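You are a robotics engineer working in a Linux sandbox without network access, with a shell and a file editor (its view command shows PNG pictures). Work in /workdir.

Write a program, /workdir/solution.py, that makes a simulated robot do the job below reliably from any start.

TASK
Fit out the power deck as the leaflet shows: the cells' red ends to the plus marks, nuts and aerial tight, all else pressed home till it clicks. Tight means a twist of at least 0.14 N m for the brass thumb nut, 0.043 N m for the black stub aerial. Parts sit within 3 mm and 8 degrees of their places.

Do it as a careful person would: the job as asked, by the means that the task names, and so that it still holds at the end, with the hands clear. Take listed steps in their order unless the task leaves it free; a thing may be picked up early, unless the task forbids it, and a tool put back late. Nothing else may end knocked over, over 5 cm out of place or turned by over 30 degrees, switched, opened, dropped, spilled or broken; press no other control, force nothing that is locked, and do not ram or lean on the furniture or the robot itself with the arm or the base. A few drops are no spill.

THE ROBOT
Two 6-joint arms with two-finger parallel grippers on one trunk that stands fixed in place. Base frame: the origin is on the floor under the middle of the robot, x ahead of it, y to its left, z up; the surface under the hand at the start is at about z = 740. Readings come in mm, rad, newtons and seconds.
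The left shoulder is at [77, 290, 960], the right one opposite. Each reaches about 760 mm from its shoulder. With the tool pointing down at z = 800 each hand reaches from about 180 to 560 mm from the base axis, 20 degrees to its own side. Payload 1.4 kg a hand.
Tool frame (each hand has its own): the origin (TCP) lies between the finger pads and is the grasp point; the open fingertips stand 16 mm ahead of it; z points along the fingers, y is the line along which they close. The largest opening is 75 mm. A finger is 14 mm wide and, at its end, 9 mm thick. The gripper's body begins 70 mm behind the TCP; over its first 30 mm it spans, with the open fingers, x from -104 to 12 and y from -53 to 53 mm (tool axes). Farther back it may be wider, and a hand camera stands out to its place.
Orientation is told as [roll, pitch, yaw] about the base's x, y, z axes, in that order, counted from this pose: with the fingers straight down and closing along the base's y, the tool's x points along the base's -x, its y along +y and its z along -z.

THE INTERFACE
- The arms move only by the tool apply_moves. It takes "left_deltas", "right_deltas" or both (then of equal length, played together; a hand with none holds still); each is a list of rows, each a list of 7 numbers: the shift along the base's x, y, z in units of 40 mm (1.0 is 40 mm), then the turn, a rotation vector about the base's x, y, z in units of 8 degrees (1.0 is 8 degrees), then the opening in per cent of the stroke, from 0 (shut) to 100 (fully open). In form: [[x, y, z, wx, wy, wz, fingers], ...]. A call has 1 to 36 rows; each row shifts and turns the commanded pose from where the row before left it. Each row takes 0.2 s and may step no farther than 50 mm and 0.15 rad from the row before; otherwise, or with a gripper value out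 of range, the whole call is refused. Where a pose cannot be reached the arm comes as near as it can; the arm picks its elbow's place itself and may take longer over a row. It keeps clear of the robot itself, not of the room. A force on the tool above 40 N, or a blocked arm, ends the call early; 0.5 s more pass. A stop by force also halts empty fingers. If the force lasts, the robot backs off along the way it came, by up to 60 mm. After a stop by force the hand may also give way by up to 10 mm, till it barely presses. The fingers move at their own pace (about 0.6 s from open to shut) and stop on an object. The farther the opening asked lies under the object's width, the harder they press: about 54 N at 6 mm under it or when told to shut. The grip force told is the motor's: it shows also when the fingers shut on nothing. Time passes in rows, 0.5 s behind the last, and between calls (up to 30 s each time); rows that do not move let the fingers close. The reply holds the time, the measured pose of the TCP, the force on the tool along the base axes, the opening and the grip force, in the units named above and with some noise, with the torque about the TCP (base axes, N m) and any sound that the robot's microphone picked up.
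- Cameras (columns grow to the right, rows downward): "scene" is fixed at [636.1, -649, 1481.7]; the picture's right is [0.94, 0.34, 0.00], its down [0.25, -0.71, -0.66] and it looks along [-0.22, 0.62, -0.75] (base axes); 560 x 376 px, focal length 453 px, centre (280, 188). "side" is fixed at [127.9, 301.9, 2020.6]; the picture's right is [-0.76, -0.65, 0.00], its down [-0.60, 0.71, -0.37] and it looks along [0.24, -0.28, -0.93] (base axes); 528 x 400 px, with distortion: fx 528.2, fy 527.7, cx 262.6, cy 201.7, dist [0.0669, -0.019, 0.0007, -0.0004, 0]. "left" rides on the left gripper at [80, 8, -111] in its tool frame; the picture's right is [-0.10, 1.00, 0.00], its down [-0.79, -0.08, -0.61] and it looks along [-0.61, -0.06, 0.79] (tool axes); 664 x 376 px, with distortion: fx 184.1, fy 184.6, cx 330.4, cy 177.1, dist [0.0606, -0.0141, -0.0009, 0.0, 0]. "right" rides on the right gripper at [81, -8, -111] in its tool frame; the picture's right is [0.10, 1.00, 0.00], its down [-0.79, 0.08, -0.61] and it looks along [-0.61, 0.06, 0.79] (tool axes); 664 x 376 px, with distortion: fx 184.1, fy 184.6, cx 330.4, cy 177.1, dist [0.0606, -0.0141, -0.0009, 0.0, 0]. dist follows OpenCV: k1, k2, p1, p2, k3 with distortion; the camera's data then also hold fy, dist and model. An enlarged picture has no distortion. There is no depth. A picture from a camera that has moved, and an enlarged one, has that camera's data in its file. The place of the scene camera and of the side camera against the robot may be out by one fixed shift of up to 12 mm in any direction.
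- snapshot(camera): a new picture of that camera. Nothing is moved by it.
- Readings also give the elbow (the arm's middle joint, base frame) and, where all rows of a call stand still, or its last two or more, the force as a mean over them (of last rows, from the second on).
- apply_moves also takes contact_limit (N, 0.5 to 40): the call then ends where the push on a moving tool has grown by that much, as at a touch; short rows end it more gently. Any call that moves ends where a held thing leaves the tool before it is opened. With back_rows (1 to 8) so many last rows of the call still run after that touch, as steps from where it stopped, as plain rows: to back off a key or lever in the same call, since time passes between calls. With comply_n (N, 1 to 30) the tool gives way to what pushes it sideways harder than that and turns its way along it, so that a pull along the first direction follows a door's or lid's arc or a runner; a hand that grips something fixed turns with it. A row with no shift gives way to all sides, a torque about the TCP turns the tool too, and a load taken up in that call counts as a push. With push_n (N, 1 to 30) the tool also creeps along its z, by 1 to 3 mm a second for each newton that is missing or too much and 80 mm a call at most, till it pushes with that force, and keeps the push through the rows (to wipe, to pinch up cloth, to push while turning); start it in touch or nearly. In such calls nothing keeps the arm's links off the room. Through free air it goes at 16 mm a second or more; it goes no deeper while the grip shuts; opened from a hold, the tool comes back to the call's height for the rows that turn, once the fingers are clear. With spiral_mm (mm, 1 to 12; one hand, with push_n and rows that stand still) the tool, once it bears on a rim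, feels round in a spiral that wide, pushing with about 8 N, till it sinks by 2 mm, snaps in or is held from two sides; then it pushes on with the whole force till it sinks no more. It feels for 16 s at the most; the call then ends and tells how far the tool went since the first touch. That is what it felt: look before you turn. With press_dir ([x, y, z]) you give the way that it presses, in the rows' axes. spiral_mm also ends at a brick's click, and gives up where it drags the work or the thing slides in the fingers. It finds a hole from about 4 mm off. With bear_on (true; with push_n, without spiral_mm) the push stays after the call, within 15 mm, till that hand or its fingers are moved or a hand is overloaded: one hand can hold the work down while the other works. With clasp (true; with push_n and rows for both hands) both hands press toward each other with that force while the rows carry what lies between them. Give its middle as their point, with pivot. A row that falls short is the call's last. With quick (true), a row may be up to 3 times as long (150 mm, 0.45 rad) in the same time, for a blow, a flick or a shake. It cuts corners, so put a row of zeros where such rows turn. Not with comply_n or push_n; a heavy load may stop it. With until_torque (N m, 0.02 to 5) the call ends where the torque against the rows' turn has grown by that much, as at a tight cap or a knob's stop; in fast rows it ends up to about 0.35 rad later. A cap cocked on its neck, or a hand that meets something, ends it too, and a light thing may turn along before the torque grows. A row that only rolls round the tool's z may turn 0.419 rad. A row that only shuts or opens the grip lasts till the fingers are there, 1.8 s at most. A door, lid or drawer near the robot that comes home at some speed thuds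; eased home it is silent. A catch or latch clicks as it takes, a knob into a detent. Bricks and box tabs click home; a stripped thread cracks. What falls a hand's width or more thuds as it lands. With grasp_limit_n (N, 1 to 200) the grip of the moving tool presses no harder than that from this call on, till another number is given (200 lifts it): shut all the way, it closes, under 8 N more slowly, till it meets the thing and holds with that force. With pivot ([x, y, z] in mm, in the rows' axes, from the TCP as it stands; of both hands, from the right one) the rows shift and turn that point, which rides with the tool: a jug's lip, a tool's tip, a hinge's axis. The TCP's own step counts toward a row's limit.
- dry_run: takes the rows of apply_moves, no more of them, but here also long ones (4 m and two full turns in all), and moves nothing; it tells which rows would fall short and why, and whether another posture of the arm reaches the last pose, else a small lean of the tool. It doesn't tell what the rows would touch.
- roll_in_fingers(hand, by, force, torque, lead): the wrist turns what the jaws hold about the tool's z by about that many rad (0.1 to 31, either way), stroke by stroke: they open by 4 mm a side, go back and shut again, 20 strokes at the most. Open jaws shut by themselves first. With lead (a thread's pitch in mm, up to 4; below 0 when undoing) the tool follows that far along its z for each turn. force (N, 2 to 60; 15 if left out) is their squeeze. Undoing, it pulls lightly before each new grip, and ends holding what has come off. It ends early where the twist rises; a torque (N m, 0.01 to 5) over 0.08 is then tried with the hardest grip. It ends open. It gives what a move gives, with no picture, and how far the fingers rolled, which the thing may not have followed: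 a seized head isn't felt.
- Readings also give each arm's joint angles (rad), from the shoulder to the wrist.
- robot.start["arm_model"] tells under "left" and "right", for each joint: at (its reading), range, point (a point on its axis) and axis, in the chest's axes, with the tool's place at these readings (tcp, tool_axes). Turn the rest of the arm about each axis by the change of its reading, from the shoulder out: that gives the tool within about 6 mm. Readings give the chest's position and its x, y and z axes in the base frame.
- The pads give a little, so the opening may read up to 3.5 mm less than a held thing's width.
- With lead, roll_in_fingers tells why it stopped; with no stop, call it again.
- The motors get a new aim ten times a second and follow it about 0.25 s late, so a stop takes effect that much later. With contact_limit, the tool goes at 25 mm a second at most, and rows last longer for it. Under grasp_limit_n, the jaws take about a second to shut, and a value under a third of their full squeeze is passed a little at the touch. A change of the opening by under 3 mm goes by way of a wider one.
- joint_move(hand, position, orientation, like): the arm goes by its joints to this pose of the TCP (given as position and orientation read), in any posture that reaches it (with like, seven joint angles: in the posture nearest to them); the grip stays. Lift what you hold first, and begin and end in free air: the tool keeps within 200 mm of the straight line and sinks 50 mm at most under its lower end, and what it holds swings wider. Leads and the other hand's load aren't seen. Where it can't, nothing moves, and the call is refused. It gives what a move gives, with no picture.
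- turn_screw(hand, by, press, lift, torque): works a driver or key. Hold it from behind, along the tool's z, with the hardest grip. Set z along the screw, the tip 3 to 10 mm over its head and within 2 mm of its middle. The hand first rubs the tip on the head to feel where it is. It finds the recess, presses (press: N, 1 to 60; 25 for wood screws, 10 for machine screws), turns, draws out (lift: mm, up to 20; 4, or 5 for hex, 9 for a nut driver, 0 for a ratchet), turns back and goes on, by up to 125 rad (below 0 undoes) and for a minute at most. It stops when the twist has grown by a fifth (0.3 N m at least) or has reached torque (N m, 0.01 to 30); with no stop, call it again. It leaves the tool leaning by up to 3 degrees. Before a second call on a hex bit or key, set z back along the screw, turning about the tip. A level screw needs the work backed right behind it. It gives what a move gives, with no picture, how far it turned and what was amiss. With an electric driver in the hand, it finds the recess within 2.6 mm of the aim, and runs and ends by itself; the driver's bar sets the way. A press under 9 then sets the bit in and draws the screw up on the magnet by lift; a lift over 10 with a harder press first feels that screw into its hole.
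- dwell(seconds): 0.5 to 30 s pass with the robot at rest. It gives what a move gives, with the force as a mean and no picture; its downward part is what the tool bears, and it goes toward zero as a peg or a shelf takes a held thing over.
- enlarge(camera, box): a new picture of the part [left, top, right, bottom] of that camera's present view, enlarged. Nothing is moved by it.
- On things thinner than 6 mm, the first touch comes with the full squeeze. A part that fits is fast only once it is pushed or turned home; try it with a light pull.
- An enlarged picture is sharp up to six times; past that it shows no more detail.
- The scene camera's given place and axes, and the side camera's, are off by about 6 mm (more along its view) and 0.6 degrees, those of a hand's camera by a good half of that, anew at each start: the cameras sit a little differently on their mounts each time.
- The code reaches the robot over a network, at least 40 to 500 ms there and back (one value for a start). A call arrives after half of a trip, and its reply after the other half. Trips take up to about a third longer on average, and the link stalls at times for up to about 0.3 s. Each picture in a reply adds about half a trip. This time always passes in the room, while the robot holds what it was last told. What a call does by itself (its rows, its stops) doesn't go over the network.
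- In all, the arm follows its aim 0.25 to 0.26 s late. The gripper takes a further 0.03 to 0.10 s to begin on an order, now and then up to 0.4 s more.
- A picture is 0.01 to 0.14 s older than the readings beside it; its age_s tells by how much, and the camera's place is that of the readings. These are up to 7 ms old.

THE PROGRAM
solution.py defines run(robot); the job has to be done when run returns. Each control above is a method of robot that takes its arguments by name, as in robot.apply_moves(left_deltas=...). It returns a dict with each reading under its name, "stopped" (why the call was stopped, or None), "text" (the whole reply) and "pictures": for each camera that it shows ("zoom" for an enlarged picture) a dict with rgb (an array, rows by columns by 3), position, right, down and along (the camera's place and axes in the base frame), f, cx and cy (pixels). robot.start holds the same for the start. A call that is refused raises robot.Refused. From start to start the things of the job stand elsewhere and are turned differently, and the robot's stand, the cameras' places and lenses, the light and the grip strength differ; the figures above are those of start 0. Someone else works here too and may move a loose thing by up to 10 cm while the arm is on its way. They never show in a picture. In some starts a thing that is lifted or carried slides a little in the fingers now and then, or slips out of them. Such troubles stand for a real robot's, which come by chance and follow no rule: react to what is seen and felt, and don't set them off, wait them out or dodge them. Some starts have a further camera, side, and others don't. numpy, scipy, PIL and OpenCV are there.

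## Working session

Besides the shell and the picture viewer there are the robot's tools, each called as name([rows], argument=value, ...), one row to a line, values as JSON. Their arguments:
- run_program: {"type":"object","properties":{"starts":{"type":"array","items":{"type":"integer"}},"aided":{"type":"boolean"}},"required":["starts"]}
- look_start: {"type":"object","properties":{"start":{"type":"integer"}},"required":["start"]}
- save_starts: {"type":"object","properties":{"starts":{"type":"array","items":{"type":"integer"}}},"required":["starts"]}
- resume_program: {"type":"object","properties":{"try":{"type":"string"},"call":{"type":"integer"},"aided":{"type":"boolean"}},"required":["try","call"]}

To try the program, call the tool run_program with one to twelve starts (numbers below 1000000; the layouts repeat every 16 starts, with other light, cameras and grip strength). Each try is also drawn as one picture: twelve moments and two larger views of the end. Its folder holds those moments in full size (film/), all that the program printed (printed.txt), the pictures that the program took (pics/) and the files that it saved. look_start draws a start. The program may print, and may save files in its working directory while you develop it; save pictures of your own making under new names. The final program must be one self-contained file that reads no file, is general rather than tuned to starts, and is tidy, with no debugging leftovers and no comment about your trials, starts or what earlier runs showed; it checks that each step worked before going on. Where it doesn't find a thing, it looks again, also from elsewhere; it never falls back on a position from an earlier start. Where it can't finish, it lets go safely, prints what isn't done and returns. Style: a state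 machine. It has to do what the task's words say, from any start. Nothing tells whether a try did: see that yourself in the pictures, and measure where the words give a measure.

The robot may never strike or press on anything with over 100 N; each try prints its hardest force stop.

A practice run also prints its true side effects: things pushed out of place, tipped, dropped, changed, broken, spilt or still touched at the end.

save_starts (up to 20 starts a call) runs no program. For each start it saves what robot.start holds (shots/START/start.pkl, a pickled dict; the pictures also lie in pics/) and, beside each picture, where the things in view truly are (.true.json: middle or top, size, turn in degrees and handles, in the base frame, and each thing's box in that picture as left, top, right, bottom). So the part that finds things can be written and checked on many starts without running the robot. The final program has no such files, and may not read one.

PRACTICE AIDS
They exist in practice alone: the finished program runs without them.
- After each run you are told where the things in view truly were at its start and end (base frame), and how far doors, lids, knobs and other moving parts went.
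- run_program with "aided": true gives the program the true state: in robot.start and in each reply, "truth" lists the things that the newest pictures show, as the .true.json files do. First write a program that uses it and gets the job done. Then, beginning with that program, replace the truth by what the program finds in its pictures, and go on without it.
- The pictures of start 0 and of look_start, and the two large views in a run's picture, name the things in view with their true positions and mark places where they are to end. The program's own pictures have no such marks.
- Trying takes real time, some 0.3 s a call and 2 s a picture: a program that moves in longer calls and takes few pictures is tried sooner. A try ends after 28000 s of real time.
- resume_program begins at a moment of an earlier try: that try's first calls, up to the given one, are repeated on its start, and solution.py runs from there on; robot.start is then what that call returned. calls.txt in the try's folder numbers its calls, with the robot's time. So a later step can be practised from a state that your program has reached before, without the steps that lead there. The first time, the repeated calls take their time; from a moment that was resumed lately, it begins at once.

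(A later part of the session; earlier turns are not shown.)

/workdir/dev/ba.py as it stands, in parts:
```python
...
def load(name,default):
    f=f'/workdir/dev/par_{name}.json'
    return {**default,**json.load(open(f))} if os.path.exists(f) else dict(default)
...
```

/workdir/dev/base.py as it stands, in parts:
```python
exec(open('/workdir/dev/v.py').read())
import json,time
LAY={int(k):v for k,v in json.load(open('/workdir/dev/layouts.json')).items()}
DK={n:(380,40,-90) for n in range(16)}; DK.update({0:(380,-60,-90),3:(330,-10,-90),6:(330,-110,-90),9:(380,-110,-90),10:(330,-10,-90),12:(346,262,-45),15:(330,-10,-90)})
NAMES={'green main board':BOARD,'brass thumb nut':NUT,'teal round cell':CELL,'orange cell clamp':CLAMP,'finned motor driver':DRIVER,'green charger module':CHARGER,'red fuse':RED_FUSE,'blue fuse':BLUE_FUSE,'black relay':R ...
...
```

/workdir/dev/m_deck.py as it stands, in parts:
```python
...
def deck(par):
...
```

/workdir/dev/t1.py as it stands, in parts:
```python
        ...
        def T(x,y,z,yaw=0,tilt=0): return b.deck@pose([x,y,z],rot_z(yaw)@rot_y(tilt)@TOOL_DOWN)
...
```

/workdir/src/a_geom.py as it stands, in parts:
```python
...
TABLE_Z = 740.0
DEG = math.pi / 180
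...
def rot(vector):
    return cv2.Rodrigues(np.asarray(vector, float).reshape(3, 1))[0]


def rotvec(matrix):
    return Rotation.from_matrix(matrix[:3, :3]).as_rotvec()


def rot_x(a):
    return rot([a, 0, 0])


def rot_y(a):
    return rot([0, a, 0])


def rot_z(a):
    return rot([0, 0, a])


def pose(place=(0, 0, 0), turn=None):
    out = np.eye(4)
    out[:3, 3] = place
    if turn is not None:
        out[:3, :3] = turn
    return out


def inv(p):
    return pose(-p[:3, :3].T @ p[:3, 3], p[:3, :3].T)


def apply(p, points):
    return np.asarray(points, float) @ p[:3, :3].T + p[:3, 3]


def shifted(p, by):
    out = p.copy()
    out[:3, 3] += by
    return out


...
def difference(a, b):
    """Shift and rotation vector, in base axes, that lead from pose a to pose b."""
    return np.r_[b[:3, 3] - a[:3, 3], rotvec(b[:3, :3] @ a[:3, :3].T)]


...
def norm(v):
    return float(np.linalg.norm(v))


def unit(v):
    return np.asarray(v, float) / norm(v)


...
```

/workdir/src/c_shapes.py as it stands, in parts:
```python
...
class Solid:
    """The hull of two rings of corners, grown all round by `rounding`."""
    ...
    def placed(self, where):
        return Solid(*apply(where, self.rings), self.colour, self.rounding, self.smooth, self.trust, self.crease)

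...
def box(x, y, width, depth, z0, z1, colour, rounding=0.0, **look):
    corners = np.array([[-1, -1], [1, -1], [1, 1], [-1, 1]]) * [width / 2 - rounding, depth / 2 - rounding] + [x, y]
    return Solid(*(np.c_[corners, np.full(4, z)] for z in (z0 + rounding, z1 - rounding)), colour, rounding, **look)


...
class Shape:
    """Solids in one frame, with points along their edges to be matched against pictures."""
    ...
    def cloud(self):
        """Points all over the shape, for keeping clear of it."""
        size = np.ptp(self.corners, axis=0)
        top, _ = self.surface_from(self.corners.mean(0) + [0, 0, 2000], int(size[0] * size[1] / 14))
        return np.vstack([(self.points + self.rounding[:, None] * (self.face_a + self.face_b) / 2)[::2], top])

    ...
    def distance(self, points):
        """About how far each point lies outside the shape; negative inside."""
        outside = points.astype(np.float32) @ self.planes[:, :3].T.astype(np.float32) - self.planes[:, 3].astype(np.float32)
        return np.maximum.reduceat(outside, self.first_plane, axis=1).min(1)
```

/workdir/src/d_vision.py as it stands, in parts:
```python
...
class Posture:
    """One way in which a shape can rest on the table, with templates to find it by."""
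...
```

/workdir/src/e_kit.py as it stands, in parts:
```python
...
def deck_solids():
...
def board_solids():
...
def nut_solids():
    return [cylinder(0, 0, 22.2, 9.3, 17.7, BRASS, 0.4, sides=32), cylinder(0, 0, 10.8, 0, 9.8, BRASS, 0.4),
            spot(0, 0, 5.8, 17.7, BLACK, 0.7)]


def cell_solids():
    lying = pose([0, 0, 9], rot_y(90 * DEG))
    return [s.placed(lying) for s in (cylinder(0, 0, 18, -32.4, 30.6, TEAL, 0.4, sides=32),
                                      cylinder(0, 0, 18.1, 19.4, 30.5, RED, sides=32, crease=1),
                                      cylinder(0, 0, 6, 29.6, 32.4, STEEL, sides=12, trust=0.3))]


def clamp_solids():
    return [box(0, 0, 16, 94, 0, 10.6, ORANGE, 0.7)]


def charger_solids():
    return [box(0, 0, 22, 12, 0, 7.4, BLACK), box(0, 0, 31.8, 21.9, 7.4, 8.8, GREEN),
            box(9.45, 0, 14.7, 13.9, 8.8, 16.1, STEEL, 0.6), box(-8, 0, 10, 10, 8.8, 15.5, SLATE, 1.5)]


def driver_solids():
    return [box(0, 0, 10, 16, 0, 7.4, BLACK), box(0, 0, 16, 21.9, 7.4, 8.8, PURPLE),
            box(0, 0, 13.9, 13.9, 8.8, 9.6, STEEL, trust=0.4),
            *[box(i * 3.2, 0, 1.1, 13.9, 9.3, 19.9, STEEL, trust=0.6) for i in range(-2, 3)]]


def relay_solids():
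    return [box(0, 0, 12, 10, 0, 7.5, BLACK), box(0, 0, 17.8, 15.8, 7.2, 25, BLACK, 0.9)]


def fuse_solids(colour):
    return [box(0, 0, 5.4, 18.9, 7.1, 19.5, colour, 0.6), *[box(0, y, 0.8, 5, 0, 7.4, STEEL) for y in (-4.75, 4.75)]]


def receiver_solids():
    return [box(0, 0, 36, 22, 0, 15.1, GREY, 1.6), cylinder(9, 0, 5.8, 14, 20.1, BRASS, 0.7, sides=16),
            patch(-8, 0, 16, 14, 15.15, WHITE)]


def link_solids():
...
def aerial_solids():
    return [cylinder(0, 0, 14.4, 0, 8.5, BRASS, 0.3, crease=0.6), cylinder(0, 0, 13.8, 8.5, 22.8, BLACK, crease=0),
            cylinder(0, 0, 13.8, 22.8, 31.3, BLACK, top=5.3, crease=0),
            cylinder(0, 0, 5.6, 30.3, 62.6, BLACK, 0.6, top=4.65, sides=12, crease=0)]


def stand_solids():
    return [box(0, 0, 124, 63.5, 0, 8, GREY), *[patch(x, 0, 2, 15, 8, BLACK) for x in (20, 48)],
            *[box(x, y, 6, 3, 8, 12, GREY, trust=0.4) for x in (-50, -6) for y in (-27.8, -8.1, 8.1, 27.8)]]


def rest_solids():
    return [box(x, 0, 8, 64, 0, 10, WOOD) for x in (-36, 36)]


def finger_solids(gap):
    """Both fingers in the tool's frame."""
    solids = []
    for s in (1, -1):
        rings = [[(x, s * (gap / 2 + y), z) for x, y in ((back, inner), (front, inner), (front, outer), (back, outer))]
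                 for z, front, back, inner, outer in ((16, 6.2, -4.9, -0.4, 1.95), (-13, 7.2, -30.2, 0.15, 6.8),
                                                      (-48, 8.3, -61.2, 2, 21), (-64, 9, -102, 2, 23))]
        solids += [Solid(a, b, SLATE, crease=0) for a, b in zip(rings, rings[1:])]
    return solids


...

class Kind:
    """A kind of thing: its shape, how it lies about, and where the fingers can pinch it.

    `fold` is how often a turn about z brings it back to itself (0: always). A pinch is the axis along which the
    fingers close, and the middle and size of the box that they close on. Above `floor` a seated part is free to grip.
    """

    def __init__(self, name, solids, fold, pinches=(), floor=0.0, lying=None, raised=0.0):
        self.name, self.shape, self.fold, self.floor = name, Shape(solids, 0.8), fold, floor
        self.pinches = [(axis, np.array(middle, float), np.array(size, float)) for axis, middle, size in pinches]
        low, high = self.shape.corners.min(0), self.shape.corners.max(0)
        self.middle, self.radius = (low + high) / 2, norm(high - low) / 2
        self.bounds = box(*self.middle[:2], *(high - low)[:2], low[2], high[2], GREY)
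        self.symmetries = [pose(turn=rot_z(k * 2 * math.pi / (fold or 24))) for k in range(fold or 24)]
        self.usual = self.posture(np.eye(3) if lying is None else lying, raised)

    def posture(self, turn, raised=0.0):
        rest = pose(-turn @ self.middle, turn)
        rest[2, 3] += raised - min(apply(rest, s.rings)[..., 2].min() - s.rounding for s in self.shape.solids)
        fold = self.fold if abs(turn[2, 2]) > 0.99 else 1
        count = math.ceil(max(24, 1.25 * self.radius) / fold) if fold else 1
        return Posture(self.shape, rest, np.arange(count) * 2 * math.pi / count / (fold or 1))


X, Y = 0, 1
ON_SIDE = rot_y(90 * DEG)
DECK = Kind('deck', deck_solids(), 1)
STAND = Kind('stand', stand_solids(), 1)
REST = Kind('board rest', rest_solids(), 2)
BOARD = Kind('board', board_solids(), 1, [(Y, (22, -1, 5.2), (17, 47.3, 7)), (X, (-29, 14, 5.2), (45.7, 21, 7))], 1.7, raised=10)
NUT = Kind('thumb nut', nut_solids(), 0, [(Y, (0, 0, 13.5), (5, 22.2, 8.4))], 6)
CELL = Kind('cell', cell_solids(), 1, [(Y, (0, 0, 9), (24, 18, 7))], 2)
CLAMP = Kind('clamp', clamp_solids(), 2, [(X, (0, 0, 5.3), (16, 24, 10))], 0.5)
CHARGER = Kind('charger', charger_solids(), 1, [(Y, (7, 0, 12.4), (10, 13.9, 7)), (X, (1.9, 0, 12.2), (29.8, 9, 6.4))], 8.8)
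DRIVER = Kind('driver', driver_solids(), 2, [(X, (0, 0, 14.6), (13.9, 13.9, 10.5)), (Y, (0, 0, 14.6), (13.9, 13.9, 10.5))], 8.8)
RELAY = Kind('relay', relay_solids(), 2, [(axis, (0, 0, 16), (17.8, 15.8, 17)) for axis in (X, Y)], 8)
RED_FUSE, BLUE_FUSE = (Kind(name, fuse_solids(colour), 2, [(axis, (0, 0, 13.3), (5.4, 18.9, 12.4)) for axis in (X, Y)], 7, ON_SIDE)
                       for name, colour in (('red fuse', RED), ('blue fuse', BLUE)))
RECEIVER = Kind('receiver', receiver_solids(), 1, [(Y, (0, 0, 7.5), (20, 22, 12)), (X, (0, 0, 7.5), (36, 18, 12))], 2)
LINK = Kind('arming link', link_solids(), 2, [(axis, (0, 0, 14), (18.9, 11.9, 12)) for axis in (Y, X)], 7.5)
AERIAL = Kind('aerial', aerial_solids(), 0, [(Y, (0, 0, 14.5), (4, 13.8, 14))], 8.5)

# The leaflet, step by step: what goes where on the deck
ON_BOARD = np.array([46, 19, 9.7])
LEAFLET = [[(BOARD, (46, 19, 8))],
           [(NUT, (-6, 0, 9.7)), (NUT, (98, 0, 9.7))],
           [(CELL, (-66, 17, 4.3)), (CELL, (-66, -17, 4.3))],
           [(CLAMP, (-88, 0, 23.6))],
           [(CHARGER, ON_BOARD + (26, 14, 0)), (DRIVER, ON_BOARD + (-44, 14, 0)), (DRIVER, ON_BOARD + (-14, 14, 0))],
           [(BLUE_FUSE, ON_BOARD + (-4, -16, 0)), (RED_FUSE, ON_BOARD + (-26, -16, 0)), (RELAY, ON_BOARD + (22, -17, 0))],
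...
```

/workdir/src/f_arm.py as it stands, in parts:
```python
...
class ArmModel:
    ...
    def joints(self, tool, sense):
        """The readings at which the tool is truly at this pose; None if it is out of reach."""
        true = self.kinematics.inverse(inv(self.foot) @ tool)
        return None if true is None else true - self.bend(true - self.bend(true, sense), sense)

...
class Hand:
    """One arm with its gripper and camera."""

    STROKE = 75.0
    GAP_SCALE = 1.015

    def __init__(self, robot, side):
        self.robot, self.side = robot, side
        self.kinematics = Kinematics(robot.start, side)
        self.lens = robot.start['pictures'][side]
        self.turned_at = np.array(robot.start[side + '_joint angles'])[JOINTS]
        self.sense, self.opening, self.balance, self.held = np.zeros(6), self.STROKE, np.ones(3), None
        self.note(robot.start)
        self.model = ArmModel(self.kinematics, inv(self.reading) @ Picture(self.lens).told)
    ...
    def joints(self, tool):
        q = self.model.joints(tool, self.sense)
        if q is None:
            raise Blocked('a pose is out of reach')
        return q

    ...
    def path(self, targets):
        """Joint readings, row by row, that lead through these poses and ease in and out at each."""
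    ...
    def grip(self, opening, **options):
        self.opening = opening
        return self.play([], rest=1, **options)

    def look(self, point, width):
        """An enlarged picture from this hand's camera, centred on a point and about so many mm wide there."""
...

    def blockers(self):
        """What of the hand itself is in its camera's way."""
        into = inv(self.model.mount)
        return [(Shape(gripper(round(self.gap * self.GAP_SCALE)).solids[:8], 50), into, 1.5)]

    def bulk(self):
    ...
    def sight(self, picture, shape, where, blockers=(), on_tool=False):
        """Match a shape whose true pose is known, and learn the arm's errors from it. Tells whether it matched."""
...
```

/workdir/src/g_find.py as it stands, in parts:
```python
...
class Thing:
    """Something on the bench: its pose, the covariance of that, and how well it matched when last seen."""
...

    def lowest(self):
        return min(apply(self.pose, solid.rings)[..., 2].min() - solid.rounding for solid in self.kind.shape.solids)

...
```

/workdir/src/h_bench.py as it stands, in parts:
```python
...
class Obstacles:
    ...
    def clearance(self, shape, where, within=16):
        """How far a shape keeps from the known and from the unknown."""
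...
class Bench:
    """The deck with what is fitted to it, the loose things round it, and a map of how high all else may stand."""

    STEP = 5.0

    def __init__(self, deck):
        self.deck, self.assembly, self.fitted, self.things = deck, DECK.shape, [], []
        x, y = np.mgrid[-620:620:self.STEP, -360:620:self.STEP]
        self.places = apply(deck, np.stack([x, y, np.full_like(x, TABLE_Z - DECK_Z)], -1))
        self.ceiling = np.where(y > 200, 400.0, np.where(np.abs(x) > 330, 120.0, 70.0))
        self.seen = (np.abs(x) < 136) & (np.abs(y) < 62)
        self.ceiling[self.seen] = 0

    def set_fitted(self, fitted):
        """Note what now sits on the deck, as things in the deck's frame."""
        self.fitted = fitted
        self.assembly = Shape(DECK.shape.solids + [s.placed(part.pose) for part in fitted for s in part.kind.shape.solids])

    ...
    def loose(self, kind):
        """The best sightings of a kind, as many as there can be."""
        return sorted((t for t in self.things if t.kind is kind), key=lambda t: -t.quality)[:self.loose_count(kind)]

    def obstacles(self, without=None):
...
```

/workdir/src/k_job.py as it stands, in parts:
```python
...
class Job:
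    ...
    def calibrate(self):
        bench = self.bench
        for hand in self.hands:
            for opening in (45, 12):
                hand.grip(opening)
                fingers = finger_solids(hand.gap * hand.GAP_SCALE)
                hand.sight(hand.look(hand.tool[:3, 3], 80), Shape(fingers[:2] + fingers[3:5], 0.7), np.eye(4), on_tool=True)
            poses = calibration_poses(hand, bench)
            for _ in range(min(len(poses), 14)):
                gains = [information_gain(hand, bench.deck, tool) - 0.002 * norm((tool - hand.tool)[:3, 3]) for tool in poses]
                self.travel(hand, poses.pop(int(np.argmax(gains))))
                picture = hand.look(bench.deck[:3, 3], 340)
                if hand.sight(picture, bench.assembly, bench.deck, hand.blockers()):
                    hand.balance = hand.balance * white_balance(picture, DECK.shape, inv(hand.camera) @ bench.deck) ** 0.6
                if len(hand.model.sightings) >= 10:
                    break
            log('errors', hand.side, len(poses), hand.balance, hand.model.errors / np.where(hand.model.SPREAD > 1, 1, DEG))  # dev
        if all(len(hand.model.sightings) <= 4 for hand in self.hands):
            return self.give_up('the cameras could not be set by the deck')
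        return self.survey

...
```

View /workdir/pics/m.png

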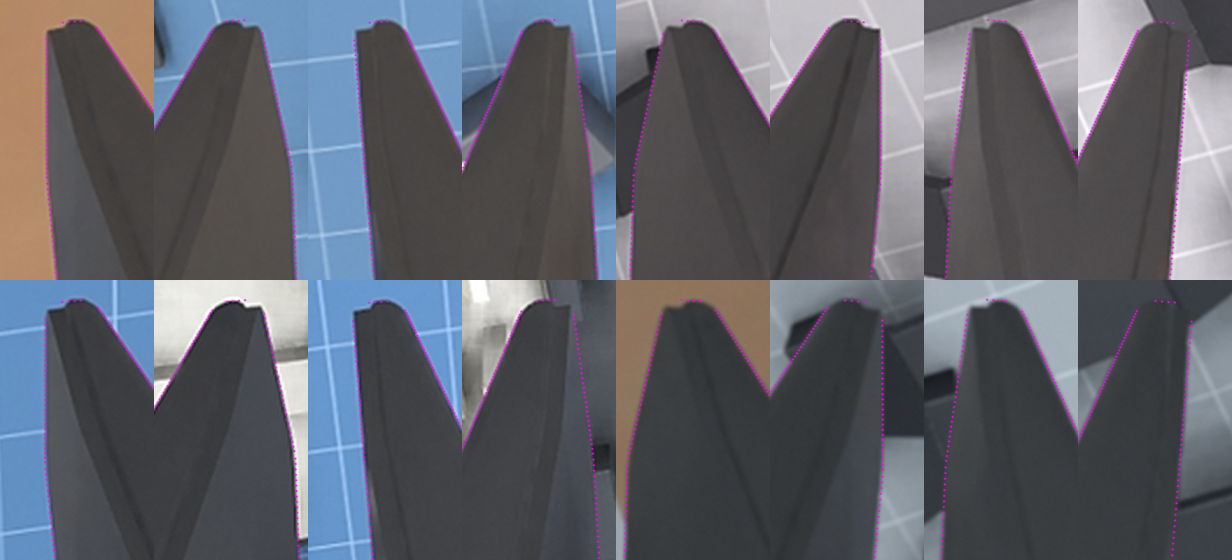

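```bash
cd /workdir && cat > dev/ed.py <<'E'
def sub(f,a,b,c=1):
    f='/workdir/'+f; s=open(f).read(); assert a in s,(f,a); open(f,'w').write(s.replace(a,b,c))
def between(f,a,b,new):
    f='/workdir/'+f; s=open(f).read(); i=s.index(a); j=s.index(b,i) if b else len(s); open(f,'w').write(s[:i]+new+s[j:])
E
python3 - <<'E'
import sys; sys.path.insert(0,'dev')
from ed import *
between('src/e_kit.py','def finger_solids','class Kind','''def finger_solids(gap, sections, rounding=0.0):
    """Both fingers in the tool's frame, from sections (z, front x, back x, inner y, outer y)."""
    solids = []
    for s in (1, -1):
        rings = [[(x, s * (gap / 2 + y), z) for x, y in ((back, inner), (front, inner), (front, outer), (back, outer))]
                 for z, front, back, inner, outer in sections]
        solids += [Solid(a, b, SLATE, rounding, crease=0) for a, b in zip(rings, rings[1:])]
    return solids


def fingertips(gap):
    """The ends of the fingers, exactly as they show."""
    shape = Shape(finger_solids(gap, [(15.1, 6.1, -4.45, 0.8, 2.27), (-4, 6.15, -22.3, 1.0, 5.63)], 0.85), 0.35)
    shape.trust *= shape.points[:, 2] > -2.5
    return shape


@functools.lru_cache(None)
def hand_in_view(gap):
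    """What of the gripper is in its own camera's way."""
    sections = (16, 7, -5.3, 0, 3.1), (-13, 7.2, -31, 0.2, 8), (-48, 8.3, -61.2, 2, 21), (-64, 9, -102, 2, 23)
    return Shape(finger_solids(gap, sections) + [box(-46, 0, 116, 110, -105, -64, SLATE), box(-44, 0, 70, 80, -210, -100, SLATE)], 50)


@functools.lru_cache(None)
def gripper(gap):
    """The room taken by the fingers, the gripper's body, the wrist and the camera on its rod."""
    sections = (16, 7, -7, 0, 9), (-13, 7.5, -31, 0.2, 9.5), (-48, 10, -63, 2, 23), (-62, 12, -104, 2, 26)
    return Shape(finger_solids(gap, sections) + [box(-46, 0, 122, 114, -105, -62, SLATE), box(-44, 0, 76, 86, -210, -100, SLATE),
                                                 box(90, 0, 34, 50, -140, -108, SLATE), box(35, 0, 100, 34, -150, -124, SLATE)], 50)


''')
sub('src/f_arm.py',"    GAP_SCALE = 1.015\n","")
sub('src/f_arm.py','''        into = inv(self.model.mount)
        return [(Shape(gripper(round(self.gap * self.GAP_SCALE)).solids[:8], 50), into, 1.5)]
''','''        return [(hand_in_view(round(self.gap)), inv(self.model.mount), 1.0)]
''')
sub('src/k_job.py','''            for opening in (45, 12):
                hand.grip(opening)
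                fingers = finger_solids(hand.gap * hand.GAP_SCALE)
                hand.sight(hand.look(hand.tool[:3, 3], 80), Shape(fingers[:2] + fingers[3:5], 0.7), np.eye(4), on_tool=True)
''','''            for opening in (46, 26):
                hand.grip(opening)
                hand.sight(hand.look(apply(hand.tool, [0, 0, 10]), 80), fingertips(hand.gap), np.eye(4), on_tool=True)
''')
between('src/e_kit.py','class Kind','# The leaflet','''class Kind:
    """A kind of thing: its shape, how it lies about, where the fingers can pinch it and how it goes in.

    `fold` is how often a turn about z brings it back to itself (0: always). A pinch is the axis along which the
    fingers close, and the middle and size of the box that they close on. Above `floor` a seated part is free to grip.
    It meets its guides `entry` mm above its seat.
    """

    def __init__(self, name, solids, fold, pinches=(), floor=0.0, entry=7.0, lying=None, raised=0.0):
        self.name, self.shape, self.fold, self.floor, self.entry = name, Shape(solids, 0.8), fold, floor, entry
        self.pinches = [(axis, np.array(middle, float), np.array(size, float)) for axis, middle, size in pinches]
        low, high = self.shape.corners.min(0), self.shape.corners.max(0)
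        self.middle, self.radius = (low + high) / 2, norm(high - low) / 2
        self.bounds = box(*self.middle[:2], *(high - low)[:2], low[2], high[2], GREY)
        self.symmetries = [pose(turn=rot_z(k * 2 * math.pi / (fold or 24))) for k in range(fold or 24)]
        self.usual = self.posture(np.eye(3) if lying is None else lying, raised)
        self.postures = [self.posture(np.eye(3))] if raised else [self.usual]

    def lowest(self, where):
        return min(apply(where, solid.rings)[..., 2].min() - solid.rounding for solid in self.shape.solids)

    def posture(self, turn, raised=0.0):
        rest = pose(-turn @ self.middle, turn)
        rest[2, 3] += raised - self.lowest(rest)
        fold = self.fold if abs(turn[2, 2]) > 0.99 else 1
        count = math.ceil(max(24, 1.25 * self.radius) / fold) if fold else 1
        return Posture(self.shape, rest, np.arange(count) * 2 * math.pi / count / (fold or 1))


X, Y = 0, 1
ON_SIDE = rot_y(90 * DEG)
DECK = Kind('deck', deck_solids(), 1)
STAND = Kind('stand', stand_solids(), 1)
REST = Kind('board rest', rest_solids(), 2)
BOARD = Kind('board', board_solids(), 1, [(Y, (22, -1, 5.2), (17, 47.3, 7)), (X, (-29, 14, 5.2), (45.7, 21, 7))], 1.7, 8.5, raised=10)
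NUT = Kind('thumb nut', nut_solids(), 0, [(Y, (0, 0, 13.5), (5, 22.2, 8.4))], 10.3, 6.8)
CELL = Kind('cell', cell_solids(), 1, [(Y, (0, 0, 9), (16, 18, 9))], 2, 15.5)
CLAMP = Kind('clamp', clamp_solids(), 2, [(X, (0, 0, 5.3), (16, 16, 10))], 0.5, 5.8)
CHARGER = Kind('charger', charger_solids(), 1, [(Y, (7, 0, 12.4), (10, 13.9, 7)), (X, (1.9, 0, 12.2), (29.8, 9, 6.4))], 8.8)
DRIVER = Kind('driver', driver_solids(), 2, [(axis, (0, 0, 14.6), (13.9, 13.9, 10.5)) for axis in (X, Y)], 8.8)
RELAY = Kind('relay', relay_solids(), 2, [(axis, (0, 0, 16), (17.8, 15.8, 17)) for axis in (X, Y)], 8)
RED_FUSE, BLUE_FUSE = (Kind(name, fuse_solids(colour), 2, [(axis, (0, 0, 13.3), (5.4, 18.9, 12.4)) for axis in (X, Y)], 7, lying=ON_SIDE)
                       for name, colour in (('red fuse', RED), ('blue fuse', BLUE)))
RECEIVER = Kind('receiver', receiver_solids(), 1, [(Y, (0, 0, 7.5), (16, 22, 12)), (X, (0, 0, 7.5), (36, 16, 12))], 2, 5.7)
LINK = Kind('arming link', link_solids(), 2, [(axis, (0, 0, 14), (18.9, 11.9, 12)) for axis in (Y, X)], 7.5)
AERIAL = Kind('aerial', aerial_solids(), 0, [(Y, (0, 0, 15), (4, 13.8, 14))], 8.5, 5)

''')
between('src/g_find.py','    def lowest(self):','    def blocker','''    def settled(self):
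        """The thing set level, if it is all but level in one of its postures."""
        up = self.pose[2, :3]
        rest = max((posture.rest[2, :3] for posture in self.kind.postures), key=lambda other: other @ up)
        if rest @ up < math.cos(6 * DEG) and self.kind is not CELL:
            return self
        turn = rot(np.cross(rest, up))
        turn = self.pose[:3, :3] @ (turn @ rot(np.cross(rest, turn.T @ up)))
        return Thing(self.kind, pose(self.middle - turn @ self.kind.middle, turn), self.covariance, self.quality)

''')
E
cat > src/j_plan.py <<'E'


# ---------------------------------------------------------------------------
# Planning: which hand takes a part, and how; and where it is put down on the way, if it must be
# ---------------------------------------------------------------------------

RELEASE_PLAY = 2.5


class Grasp:
    """The tool's pose in a part's frame as the fingers close, and once the part has settled between them."""

    def __init__(self, tool, held, width, opening, tilt, spare, cost):
        self.tool, self.held, self.width, self.opening = tool, held, width, opening
        self.tilt, self.spare, self.cost = tilt, spare, cost


def place_pads(kind, pinch, turn, opening, up):
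    """Where the tool, turned so, best lies on a pinch: its place, the room left under its tips, and a cost."""
    axis, middle, size = pinch
    grid = np.insert(np.mgrid[-3:4, -3:4].reshape(2, -1).T / 7, axis, 0, axis=1) * size
    half = np.eye(3)[axis] * size / 2 * (kind is not CELL)
    faces = np.array([grid + half, grid - half]) @ turn
    offsets = np.array([(x, 0, z) for x in np.arange(-9, 9.1, 1.5) for z in np.arange(2, 20, 0.5)])
    x, _, z = np.moveaxis(faces + offsets[:, None, None], -1, 0)
    covered = (np.abs(x) < 7) & (z < 16)
    face = size.prod() / size[axis]
    share = np.minimum(1, covered.mean(2).min(1) * face / min(face, 120))
    off_middle = np.linalg.norm(covered.sum(1) @ grid[:, :2] / np.maximum(covered.sum((1, 2)), 1)[:, None], axis=1)
    places = middle - offsets @ turn.T
    tips = np.vstack([solid.rings.reshape(-1, 3) for solid in gripper(opening).solids[0:4:3]]) @ turn.T
    spare = places @ up + (tips @ up).min() - kind.lowest(pose(turn=np.array([up] * 3)))
    if turn[2, 2] < 0:
        spare = np.minimum(spare, places[:, 2] + tips[:, 2].min() - kind.floor)
    costs = 3 * (1 - share) ** 2 + 0.03 * off_middle ** 2 + 0.15 * np.maximum(0, 2.5 - spare) + 0.002 * (offsets[:, 0] ** 2 + 16 - offsets[:, 2])
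    costs[(spare < 0.7) | (share < 0.15)] = np.inf
    best = costs.argmin()
    return places[best], spare[best], costs[best]


@functools.lru_cache(None)
def grasps(kind, up):
    """The ways to grip a part whose own axes have `up` pointing away from the table."""
    up, found = unit(up), []
    for rank, pinch in enumerate(kind.pinches):
        axis, middle, size = pinch
        for sign, tilt, lean in itertools.product((1, -1), np.arange(-180, 180, 7.5) * DEG, np.array([0, -8, 8, -15, 15]) * DEG):
            closing = sign * np.eye(3)[axis]
            square = rot(closing * tilt) @ np.c_[np.cross(closing, [0, 0, -1]), closing, [0, 0, -1]]
            turn = square @ rot_x(lean)
            if turn[:, 2] @ up > -0.5 or abs(turn[:, 1] @ up) > 0.4 or (lean and not kind.fold):
                continue
            for play, penalty in ((5.5, 0), (3, 0.5)):
                opening = round(size[axis] * math.cos(lean) + size[2] * abs(math.sin(lean)) + 2 * play)
                place, spare, cost = place_pads(kind, pinch, turn, opening, up)
                tool = pose(place, turn)
                if cost < math.inf and gripper(opening).distance(apply(inv(tool), kind.shape.cloud[::2])).min() > 0.2:
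                    held = pose(middle + square @ turn.T @ (place - middle), square)
                    cost += penalty + 0.2 * rank + (lean / ((14 if kind is CELL else 8) * DEG)) ** 2
                    found.append(Grasp(tool, held, size[axis], opening, abs(tilt), spare, cost))
    return sorted(found, key=lambda grasp: grasp.cost)


def grasps_at(kind, where):
    """Every (grasp, pose of the part) for a part that lies so; a round part may be thought of as turned."""
    poses = [where @ symmetry for symmetry in kind.symmetries[:12]] if not kind.fold else [where]
    return [(grasp, other) for other in poses for grasp in grasps(kind, tuple(np.round(other[2, :3] * 25).astype(int)))]


class Move:
    """One hand takes a part, thought of as lying at `start`, and brings it to `goal`: a seat or a place on the table."""

    def __init__(self, cost, hand, grasp, start, goal=None, seat=None):
        self.cost, self.hand, self.grasp, self.start, self.goal, self.seat = cost, hand, grasp, start, goal, seat


class Planner:
    """Weighs the ways to bring a thing to one of some seats. `mishaps` are (hand, tool pose) that did not work out."""

    STAGING = 3.0

    def __init__(self, bench, hands, thing, seats, mishaps):
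        self.bench, self.hands, self.thing, self.kind, self.seats, self.mishaps = bench, hands, thing, thing.kind, seats, mishaps
        self.obstacles, self.known_costs = bench.obstacles(without=thing), {}

    def cost(self, hand, tool, opening):
        """How awkward it is to have the tool at this pose."""
        key = hand, opening, np.round(tool * 50).astype(int).tobytes()
        if key not in self.known_costs:
            self.known_costs[key] = math.inf
            shape = gripper(opening)
            heights = apply(tool, shape.corners)[:, 2] - TABLE_Z
            body = heights[shape.corners[:, 2] < -20].min()
            margin = min(hand.model.margin(tool), 0.3) if body > 3 and heights.min() > -3 else -1
            if margin > 0.04 and hand.model.margin(shifted(tool, [0, 0, 35])) > 0.02:
                known, unknown = self.obstacles.clearance(shape, tool, 12)
                if known > 0.3:
                    cost = 2 * max(0, 1 - margin / 0.25) ** 2 + 3 * max(0, 1 - known / 4) ** 2
                    cost += 3 * (1 - unknown / 12) ** 2 + 2 * max(0, 1 - body / 15) ** 2
                    cost += sum(2.5 * math.exp(-norm(difference(tool, other) * [1, 1, 1, 100, 100, 100]) / 40)
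                                for whose, other in self.mishaps if whose is hand)
                    self.known_costs[key] = cost
        return self.known_costs[key]

    def seating(self, hand, grasp):
        """The cost, the part's pose and the seat of the best way to seat a part held so."""
        if grasp.tilt > (60 * DEG if self.kind.fold else 0.01):
            return math.inf, None, None
        opening, extra = round(grasp.width + 2 * RELEASE_PLAY), (grasp.tilt / (25 * DEG)) ** 2
        goals = [(self.bench.deck @ pose(seat) @ symmetry, seat) for seat in self.seats for symmetry in self.kind.symmetries]
        return min(((self.cost(hand, goal @ grasp.held, opening) + extra + self.strain(hand, goal @ grasp.held), goal, seat)
                    for goal, seat in goals), key=lambda option: option[0])

    def strain(self, hand, tool):
        """A part that is screwed on wants the wrist near the middle of its range."""
        q = None if self.kind.fold else hand.model.joints(tool, np.zeros(6))
        return 0.0 if q is None else 0.3 * q[5] ** 2

    def picks(self, where):
        """Every way to take up the part from a pose, cheapest first."""
        moves = [Move(grasp.cost + self.cost(hand, start @ grasp.tool, grasp.opening), hand, grasp, start)
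                 for grasp, start in grasps_at(self.kind, where) for hand in self.hands]
        return sorted((move for move in moves if move.cost < math.inf), key=lambda move: move.cost)

    def direct(self, picks):
        best = Move(math.inf, None, None, None)
        for pick in picks:
            if pick.cost >= best.cost:
                break
            cost, goal, seat = self.seating(pick.hand, pick.grasp)
            if pick.cost + cost < best.cost:
                best = Move(pick.cost + cost, pick.hand, pick.grasp, pick.start, goal, seat)
        return best

    def free_spots(self):
        """Places on the table, spread round the deck, where there is room to put the part down."""
        bench = self.bench
        taken = bench.ceiling > 0
        cells = np.round(apply(inv(bench.deck), self.obstacles.clouds[0])[:, :2] / bench.STEP).astype(int) + bench.MIDDLE
        taken[tuple(np.clip(cells, 0, np.array(taken.shape) - 1).T)] = True
        room = ndimage.distance_transform_edt(~ndimage.binary_closing(ndimage.binary_opening(taken, np.ones((2, 2))))) * bench.STEP
        room -= norm(np.ptp(apply(self.thing.pose, self.kind.shape.corners), axis=0)[:2]) / 2
        worth = np.minimum(room, 40) - 0.08 * np.linalg.norm(bench.places - bench.deck[:3, 3], axis=2)
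        worth[(room < 6) | (bench.places[..., 0] < 230)] = -np.inf
        spots = []
        while len(spots) < 14 and worth.max() > -np.inf:
            best = np.unravel_index(worth.argmax(), worth.shape)
            spots.append((bench.places[best], max(0, 1 - room[best] / 25)))
            worth[np.linalg.norm(bench.places - bench.places[best], axis=2) < 55] = -np.inf
        return spots

    def staged(self, picks, limit):
        """The first move of the best plan that puts the part down and grips it anew, if that costs less than `limit`."""
        best, firsts = Move(limit, None, None, None), {}
        for pick in picks:
            firsts.setdefault((pick.hand, np.round(pick.grasp.held[:3, :3], 2).tobytes()), pick)
        for posture in self.kind.postures:
            seconds = [(grasp.cost + self.seating(hand, grasp)[0], hand, grasp, start)
                       for grasp, start in grasps_at(self.kind, posture.rest) if grasp.cost < 2.5 for hand in self.hands]
            seconds = sorted((second for second in seconds if second[0] < math.inf), key=lambda second: second[0])[:60]
            if not seconds:
                continue
            for (spot, cramped), yaw in itertools.product(self.free_spots(), np.arange(12) * math.pi / 6):
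                place, base, then = pose(spot, rot_z(yaw)), self.STAGING + cramped, math.inf
                for cost, hand, grasp, start in seconds:
                    if cost >= then or base + picks[0].cost + cost >= best.cost:
                        break
                    then = min(then, cost + self.cost(hand, place @ start @ grasp.tool, grasp.opening))
                for pick in firsts.values():
                    if base + then + pick.cost >= best.cost:
                        break
                    tool = place @ posture.rest @ pick.grasp.held
                    cost = base + then + pick.cost + self.cost(pick.hand, tool, round(pick.grasp.width + 2 * RELEASE_PLAY) + 2)
                    if cost < best.cost and apply(tool, gripper(20).corners)[:, 2].min() > TABLE_Z + 0.3:
                        best = Move(cost, pick.hand, pick.grasp, pick.start, place @ posture.rest)
        return best

    def first_move(self, reluctance=0.0):
        """The first move of the best plan, or None; `reluctance` counts against putting the part down."""
        picks = self.picks(self.thing.pose)
        best = self.direct(picks)
        if picks and best.cost > picks[0].cost + self.STAGING + reluctance:
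            other = self.staged(picks, best.cost - reluctance)
            best = other if other.hand else best
        return best if best.hand else None
E
python3 - <<'E'
import sys; sys.path.insert(0,'/workdir/dev')
from ed import *
sub('src/h_bench.py',"    STEP = 5.0\n","    STEP, MIDDLE = 5.0, np.array([124, 72])\n")
sub('src/h_bench.py',"x, y = np.mgrid[-620:620:self.STEP, -360:620:self.STEP]","x, y = (np.indices((248, 196)) - self.MIDDLE[:, None, None]) * self.STEP")
E
cat > dev/plan.py <<'E'
exec(open('/workdir/dev/base.py').read())
def log(*a): pass
DK[11]=(330,-10,-90)
class R: pass
def world(n):
    r=R(); r.start=pickle.load(open(f'/workdir/shots/{n}/start.pkl','rb')); hands=[Hand(r,s) for s in('left','right')]
    x,y,a=DK[n]; b=Bench(pose([x,y,748],rot_z(a*DEG))); L=apply(inv(b.deck),b.places)
    b.ceiling[(L[...,1]<280)&(L[...,1]>-140)&(L[...,0]>-310)&(L[...,0]<330)]=0
    for t in LAY[n]:
        if t['name'] in NAMES:
            K=NAMES[t['name']]; p=pose([*t['centre'][:2],TABLE_Z],rot_z(t['yaw']*DEG))@K.usual.rest
            if K is CELL: p[2,3]+=t['foot_top_z'][0]-740
            b.things.append(Thing(K,p)); b.ceiling[np.linalg.norm((b.places-t['centre'])[...,:2],axis=2)<K.radius+40]=0
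    b.things.append(Thing(REST,shifted(b.things[0].pose,[0,0,-10])))
    return b,hands
if __name__=='__main__':
  for n in map(int,sys.argv[1:]):
    b,hands=world(n); out=[]; t0=time.time()
    for step in LEAFLET:
        todo=list(step)
        while todo:
            K=todo[0][0]; th=b.loose(K)[0]; s=K.name.split()[-1][:4]+':'
            for k in range(3):
                m=Planner(b,hands,th,[p for kk,p in todo if kk is K],[]).first_move(3*k)
                if m is None: s+='NONE'; break
                ln=math.degrees(norm(rotvec(m.grasp.tool[:3,:3].T@m.grasp.held[:3,:3])))
                s+='%s%.0f%s(%.1f)'%(m.hand.side[0].upper(),m.grasp.tilt/DEG,'/%.0f'%ln if ln>1 else '',m.cost)
                if m.seat is not None: break
                th.pose=m.goal; s+='>'
            seat=m.seat if m and m.seat is not None else todo[0][1]
            todo=[(kk,p) for kk,p in todo if p is not seat]; b.things.remove(th); b.set_fitted(b.fitted+[Thing(K,pose(seat))]); out.append(s)
    print(n,' '.join(out),'%.0fs'%(time.time()-t0),flush=True)
E
(python3 dev/plan.py 0 1 2 3 4 5 6 7 > /tmp/a.txt 2>&1 &  python3 dev/plan.py 8 9 10 11 12 13 14 15 > /tmp/b.txt 2>&1; wait); cat /tmp/a.txt /tmp/b.txt
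```

```text
0 boar:L22(2.3) nut:R0(0.4) nut:R38(4.1)>L0(0.4) cell:L0(0.0) cell:L0(0.0) clam:R0(0.0) char:R0(0.5) driv:R0(0.0) driv:R0(0.1) fuse:NONE fuse:NONE rela:R7(0.3) rece:L0(3.6)>L15(0.6) link:R0(0.0) aeri:R30(3.4)>R0(0.1) 60s
1 boar:L0(0.5) nut:L0(0.4) nut:L0(0.4) cell:R15(1.2) cell:L22/8(1.8) clam:R15(0.7) char:R7(1.0) driv:R0(0.0) driv:L0(0.1) fuse:NONE fuse:NONE rela:R0(0.2) rece:R15(0.6) link:R0/8(1.1) aeri:R15(3.4)>L0(0.1) 36s
2 boar:L0(0.5) nut:L0(0.4) nut:L0(0.4) cell:R15(1.2) cell:L0(0.0) clam:R45(13.4)>L0(0.0) char:L0(2.4) driv:L7(0.1) driv:L0(0.1) fuse:NONE fuse:NONE rela:L0(0.2) rece:L7(2.6) link:R0(0.0) aeri:R30(3.4)>L0(0.1) 34s
3 boar:L0(0.5) nut:R7(3.8)>R0(0.4) nut:L38(4.1)>L0(0.4) cell:L7(0.1) cell:L7(0.8) clam:R15(0.7) char:R0(0.5) driv:R7(0.1) driv:R0(0.1) fuse:NONE fuse:NONE rela:L0(0.2) rece:L7(0.7) link:L0(0.0) aeri:R30(3.4)>R0(0.1) 52s
4 boar:L0(0.5) nut:R0(0.4) nut:L0(0.4) cell:L45(3.3)>L0(0.0) cell:L15(5.4)>L0/15(2.3) clam:R0(3.2)>L0(0.0) char:R0(0.5) driv:L15(0.8) driv:R0(0.1) fuse:NONE fuse:NONE rela:R7(0.3) rece:NONE link:R0(0.0) aeri:R0(1.2) 25s
5 boar:L22(2.3) nut:L0(0.4) nut:L38(4.1)>R0(0.4) cell:R15(1.2) cell:L0(0.0) clam:R0(3.7)>R15(0.7) char:L0(0.5) driv:R0(0.0) driv:R22(1.5) fuse:NONE fuse:NONE rela:R0(0.2) rece:L7(2.5) link:R45(4.2)>L0(0.0) aeri:R0(0.1) 29s
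6 boar:L15(1.4) nut:R0(0.4) nut:R0(0.4) cell:L15(1.6) cell:L0(0.0) clam:R7(0.6) char:R0(0.5) driv:R7(0.5) driv:R0(0.1) fuse:NONE fuse:NONE rela:R0(0.2) rece:L7(0.9) link:R0(0.0) aeri:R0(0.1) 22s
7 boar:L0(0.5) nut:L22(4.0)>R0(0.4) nut:R0(0.4) cell:L0(3.0)>L0(0.0) cell:L0(0.0) clam:R15(0.7) char:L22(4.5)>L0(0.5) driv:L0(0.0) driv:L0(0.1) fuse:NONE fuse:NONE rela:R30(1.7) rece:L0(2.3) link:L7(0.2) aeri:R0(0.1) 34s
8 boar:L0(0.5) nut:L0(0.4) nut:L0(0.4) cell:L15(1.1) cell:R15(1.2) clam:R15(0.7) char:L0(0.5) driv:R7(0.1) driv:R0(0.1) fuse:NONE fuse:NONE rela:R0(0.2) rece:L38(4.0)>L15(0.6) link:R0(0.0) aeri:R0(0.1) 43s
9 boar:L30(3.2) nut:R0(0.4) nut:R0(0.4) cell:R22(1.4) cell:R15(1.2) clam:R0/8(1.7) char:R30(4.3)>R0(0.5) driv:R0(0.0) driv:R0(0.1) fuse:NONE fuse:NONE rela:R0(0.2) rece:L15(0.6) link:R0(0.0) aeri:R0(0.1) 24s
10 boar:L22(2.3) nut:L7(3.8)>R0(0.4) nut:L7(3.8)>L0(0.4) cell:R15(1.2) cell:L0(0.0) clam:R7/8(2.4) char:R7(0.8) driv:R0(0.0) driv:R0(0.1) fuse:NONE fuse:NONE rela:R0(0.2) rece:R7(0.7) link:R22(1.3) aeri:R0(0.1) 45s
11 boar:L0(0.5) nut:R0(0.4) nut:L0(0.4) cell:L7(0.2) cell:L7/8(3.7)>L0(0.0) clam:R7/8(3.1) char:R0(0.5) driv:R0(0.0) driv:R0(0.1) fuse:NONE fuse:NONE rela:R15/8(1.6) rece:L7(0.7) link:R22(1.3) aeri:R0(0.1) 18s
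12 boar:L0(0.5) nut:L0(0.4) nut:L0(0.4) cell:L38(3.3)>L0(0.0) cell:L0(0.0) clam:L0(0.0) char:L7(0.9) driv:L0(0.1) driv:L0(0.1) fuse:NONE fuse:NONE rela:L30/8(2.8) rece:L7/8(3.0) link:L22(1.3) aeri:L0(0.1) 21s
13 boar:L0(0.5) nut:L0(0.4) nut:L0(0.4) cell:R38(3.3)>L0(0.0) cell:R15(1.2) clam:R15(0.7) char:R7(1.3) driv:R0(0.0) driv:R0(0.1) fuse:NONE fuse:NONE rela:R0(0.2) rece:L15(0.6) link:R0(0.0) aeri:R0(0.1) 22s
14 boar:L0(0.5) nut:L0(0.4) nut:L38(4.1)>R0(0.4) cell:R15(1.5) cell:L0/8(0.8) clam:R38(3.2) char:L0(0.5) driv:R45(3.5)>L0(0.0) driv:R0(0.1) fuse:NONE fuse:NONE rela:R0(0.2) rece:L0(2.3) link:R0(0.0) aeri:R0(0.1) 27s
15 boar:L0(0.5) nut:R0(0.4) nut:L0(0.4) cell:L0(0.0) cell:R0(3.0)>L0(0.0) clam:R0(0.0) char:R0(0.5) driv:L7(0.1) driv:L7(0.2) fuse:NONE fuse:NONE rela:R0(0.2) rece:L15(2.9) link:R0(0.0) aeri:R0(0.1) 22s
```

```bash
cd /workdir && cat > dev/t.py <<'E'
import sys; sys.argv=['']; exec(open('/workdir/dev/plan.py').read())
b,hands=world(1)
for step in LEAFLET[:5]:
    for K,seat in step: b.things.remove(b.loose(K)[0]); b.set_fitted(b.fitted+[Thing(K,pose(seat))])
K,seat=LEAFLET[5][0]; th=b.loose(K)[0]; P=Planner(b,hands,th,[seat],[])
print(th.pose)
for g,w in grasps_at(K,th.pose):
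    if np.allclose(g.tool,g.held) and g.opening>27 and g.tilt<70*DEG:
        goals=[b.deck@pose(seat)@s for s in K.symmetries]
        print(round(g.tilt/DEG),'cam-down at seat' if g.tool[2,0]<0 else 'slope-down',round(g.cost,2),round(g.spare,1),'pick',[round(P.cost(h,w@g.tool,g.opening),1) for h in hands],'seat',[round(P.cost(h,q@g.held,24),1) for h in hands for q in goals],[P.obstacles.clearance(gripper(24),q@g.held).round(1) for q in goals],[round(h.model.margin(q@g.held),2) for h in hands for q in goals],(apply(w@g.tool,gripper(24).corners)[gripper(24).corners[:,2]<-20,2].min()-740).round())
E
python3 dev/t.py
```

```text
[[   0.     -0.26    0.97  545.87]
 [   0.      0.97    0.26 -232.45]
 [  -1.      0.      0.    742.7 ]
 [   0.      0.      0.      1.  ]]
52 cam-down at seat 2.19 0.8 pick [inf, inf] seat [inf, inf, inf, np.float64(0.7)] [array([-0.3, 16. ]), array([ 2.1, 16. ])] [0.77, -1.0, -1.0, 0.77] 2.0
38 slope-down 2.22 0.7 pick [inf, inf] seat [inf, inf, inf, inf] [array([-10.2,  16. ]), array([ 0.6, 16. ])] [-0.05, -1.0, -1.0, -0.04] -3.0
68 cam-down at seat 2.35 1.3 pick [inf, inf] seat [inf, inf, inf, inf] [array([-15.7,  16. ]), array([ 1.7, 16. ])] [0.54, -1.0, -1.0, 0.53] 35.0
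60 cam-down at seat 2.4 0.9 pick [inf, inf] seat [inf, inf, inf, inf] [array([-1.8, 16. ]), array([ 2.1, 16. ])] [0.65, -1.0, -1.0, 0.65] 18.0
45 cam-down at seat 2.49 1.0 pick [inf, inf] seat [inf, inf, inf, np.float64(0.7)] [array([ 0.3, 16. ]), array([ 2.1, 16. ])] [0.89, -1.0, -1.0, 0.89] -14.0
45 slope-down 2.49 1.0 pick [inf, inf] seat [inf, inf, inf, inf] [array([-21.4,  16. ]), array([-1.4, 16. ])] [-0.05, -1.0, -1.0, -0.04] 19.0
```

```bash
cd /workdir && python3 - <<'E'
import sys; sys.path.insert(0,'/workdir/dev')
from ed import *
sub('src/e_kit.py',"for axis in (X, Y)], 7, lying=ON_SIDE)","for axis in (X, Y)], 4, lying=ON_SIDE)")
between('src/e_kit.py',"    return Shape(finger_solids(gap, sections) + [box(-46, 0, 122","class Kind",'''    camera = box(0, 0, 28, 46, -28, 1, SLATE).placed(pose([80, 0, -111], rot_y(-37.5 * DEG)))
    return Shape(finger_solids(gap, sections) + [box(-46, 0, 122, 114, -105, -62, SLATE), box(-44, 0, 76, 86, -210, -100, SLATE),
                                                 box(35, 0, 100, 34, -150, -124, SLATE), camera], 50)


''')
sub('src/j_plan.py',"""        for sign, tilt, lean in itertools.product((1, -1), np.arange(-180, 180, 7.5) * DEG, np.array([0, -8, 8, -15, 15]) * DEG):
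""","""        for sign, (tilt, lean) in itertools.product((1, -1), SLANTS):
""")
sub('src/j_plan.py',"RELEASE_PLAY = 2.5\n","""RELEASE_PLAY = 2.5
SLANTS = np.radians([(3.75 * k, lean) for k in range(-48, 48) for lean in ((0,) if k % 2 else (0, -8, 8, -15, 15))
                     if k % 2 == 0 or 8 < abs(k) < 16])
""")
sub('src/j_plan.py',"if grasp.cost < 2.5 for hand","if grasp.cost < 3.5 for hand")
sub('dev/plan.py',"DK[11]=(330,-10,-90)","DK[11]=DK[4]=(330,-10,-90)")
E
(python3 dev/plan.py 0 1 2 3 4 5 6 7 > /tmp/a.txt 2>&1 &  python3 dev/plan.py 8 9 10 11 12 13 14 15 > /tmp/b.txt 2>&1; wait); cat /tmp/a.txt /tmp/b.txt | sed 's/ boar.*fuse:\(.*fuse\)/ fuse:\1/'
```

```text
0 fuse:R120(14.8)>R56(8.2) fuse:NONE rela:R7(0.3) rece:L0(3.6)>L15(0.6) link:R0(0.0) aeri:R30(3.4)>R0(0.1) 68s
1 fuse:R98(12.0)>R56(8.2) fuse:NONE rela:R0(0.2) rece:R15(0.6) link:R0/8(1.1) aeri:R15(3.4)>L0(0.1) 37s
2 fuse:R56(8.8) fuse:NONE rela:L0(0.2) rece:L7(2.6) link:R0(0.0) aeri:R30(3.4)>L0(0.1) 37s
3 fuse:R56(8.2) fuse:NONE rela:L0(0.2) rece:L7(0.7) link:L0(0.0) aeri:R30(3.4)>R0(0.1) 57s
4 fuse:R56(19.7)>R56(8.2) fuse:NONE rela:R7(0.3) rece:L15(3.2) link:R0(0.0) aeri:R0(1.2) 29s
5 fuse:L98(12.2)>R56(8.2) fuse:NONE rela:R0(0.2) rece:L7(2.5) link:L52(3.5)>L0(0.0) aeri:R0(0.1) 40s
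6 fuse:R105(12.3)>R56(8.2) fuse:NONE rela:R0(0.2) rece:L7(0.9) link:R0(0.0) aeri:R0(0.1) 47s
7 fuse:R120(13.8)>R56(8.2) fuse:NONE rela:R30(1.7) rece:L0(2.3) link:L0(0.0) aeri:R0(0.1) 69s
8 fuse:R98(12.0)>R56(8.2) fuse:NONE rela:R0(0.2) rece:L30(2.5) link:R0(0.0) aeri:R0(0.1) 46s
9 fuse:R98(12.0)>R56(8.2) fuse:NONE rela:R0(0.2) rece:L15(0.6) link:R0(0.0) aeri:R0(0.1) 31s
10 fuse:R56(8.2) fuse:NONE rela:R0(0.2) rece:R7(0.7) link:R22(1.3) aeri:R0(0.1) 46s
11 fuse:L90(12.2)>R56(8.7) fuse:NONE rela:R15/8(1.6) rece:L7(0.7) link:R22(1.3) aeri:R0(0.1) 22s
12 fuse:NONE fuse:NONE rela:L30/8(2.8) rece:L7(2.4) link:L22(1.3) aeri:L0(0.1) 21s
13 fuse:L56(22.0)>R56(9.7) fuse:NONE rela:R0(0.2) rece:L15(0.6) link:R0(0.0) aeri:R0(0.1) 30s
14 fuse:L98(12.0)>R56(8.2) fuse:NONE rela:R0(0.2) rece:L0(2.3) link:R0(0.0) aeri:R0(0.1) 33s
15 fuse:NONE fuse:NONE rela:R0(0.2) rece:L15(2.9) link:R0(0.0) aeri:R0(0.1) 27s
```

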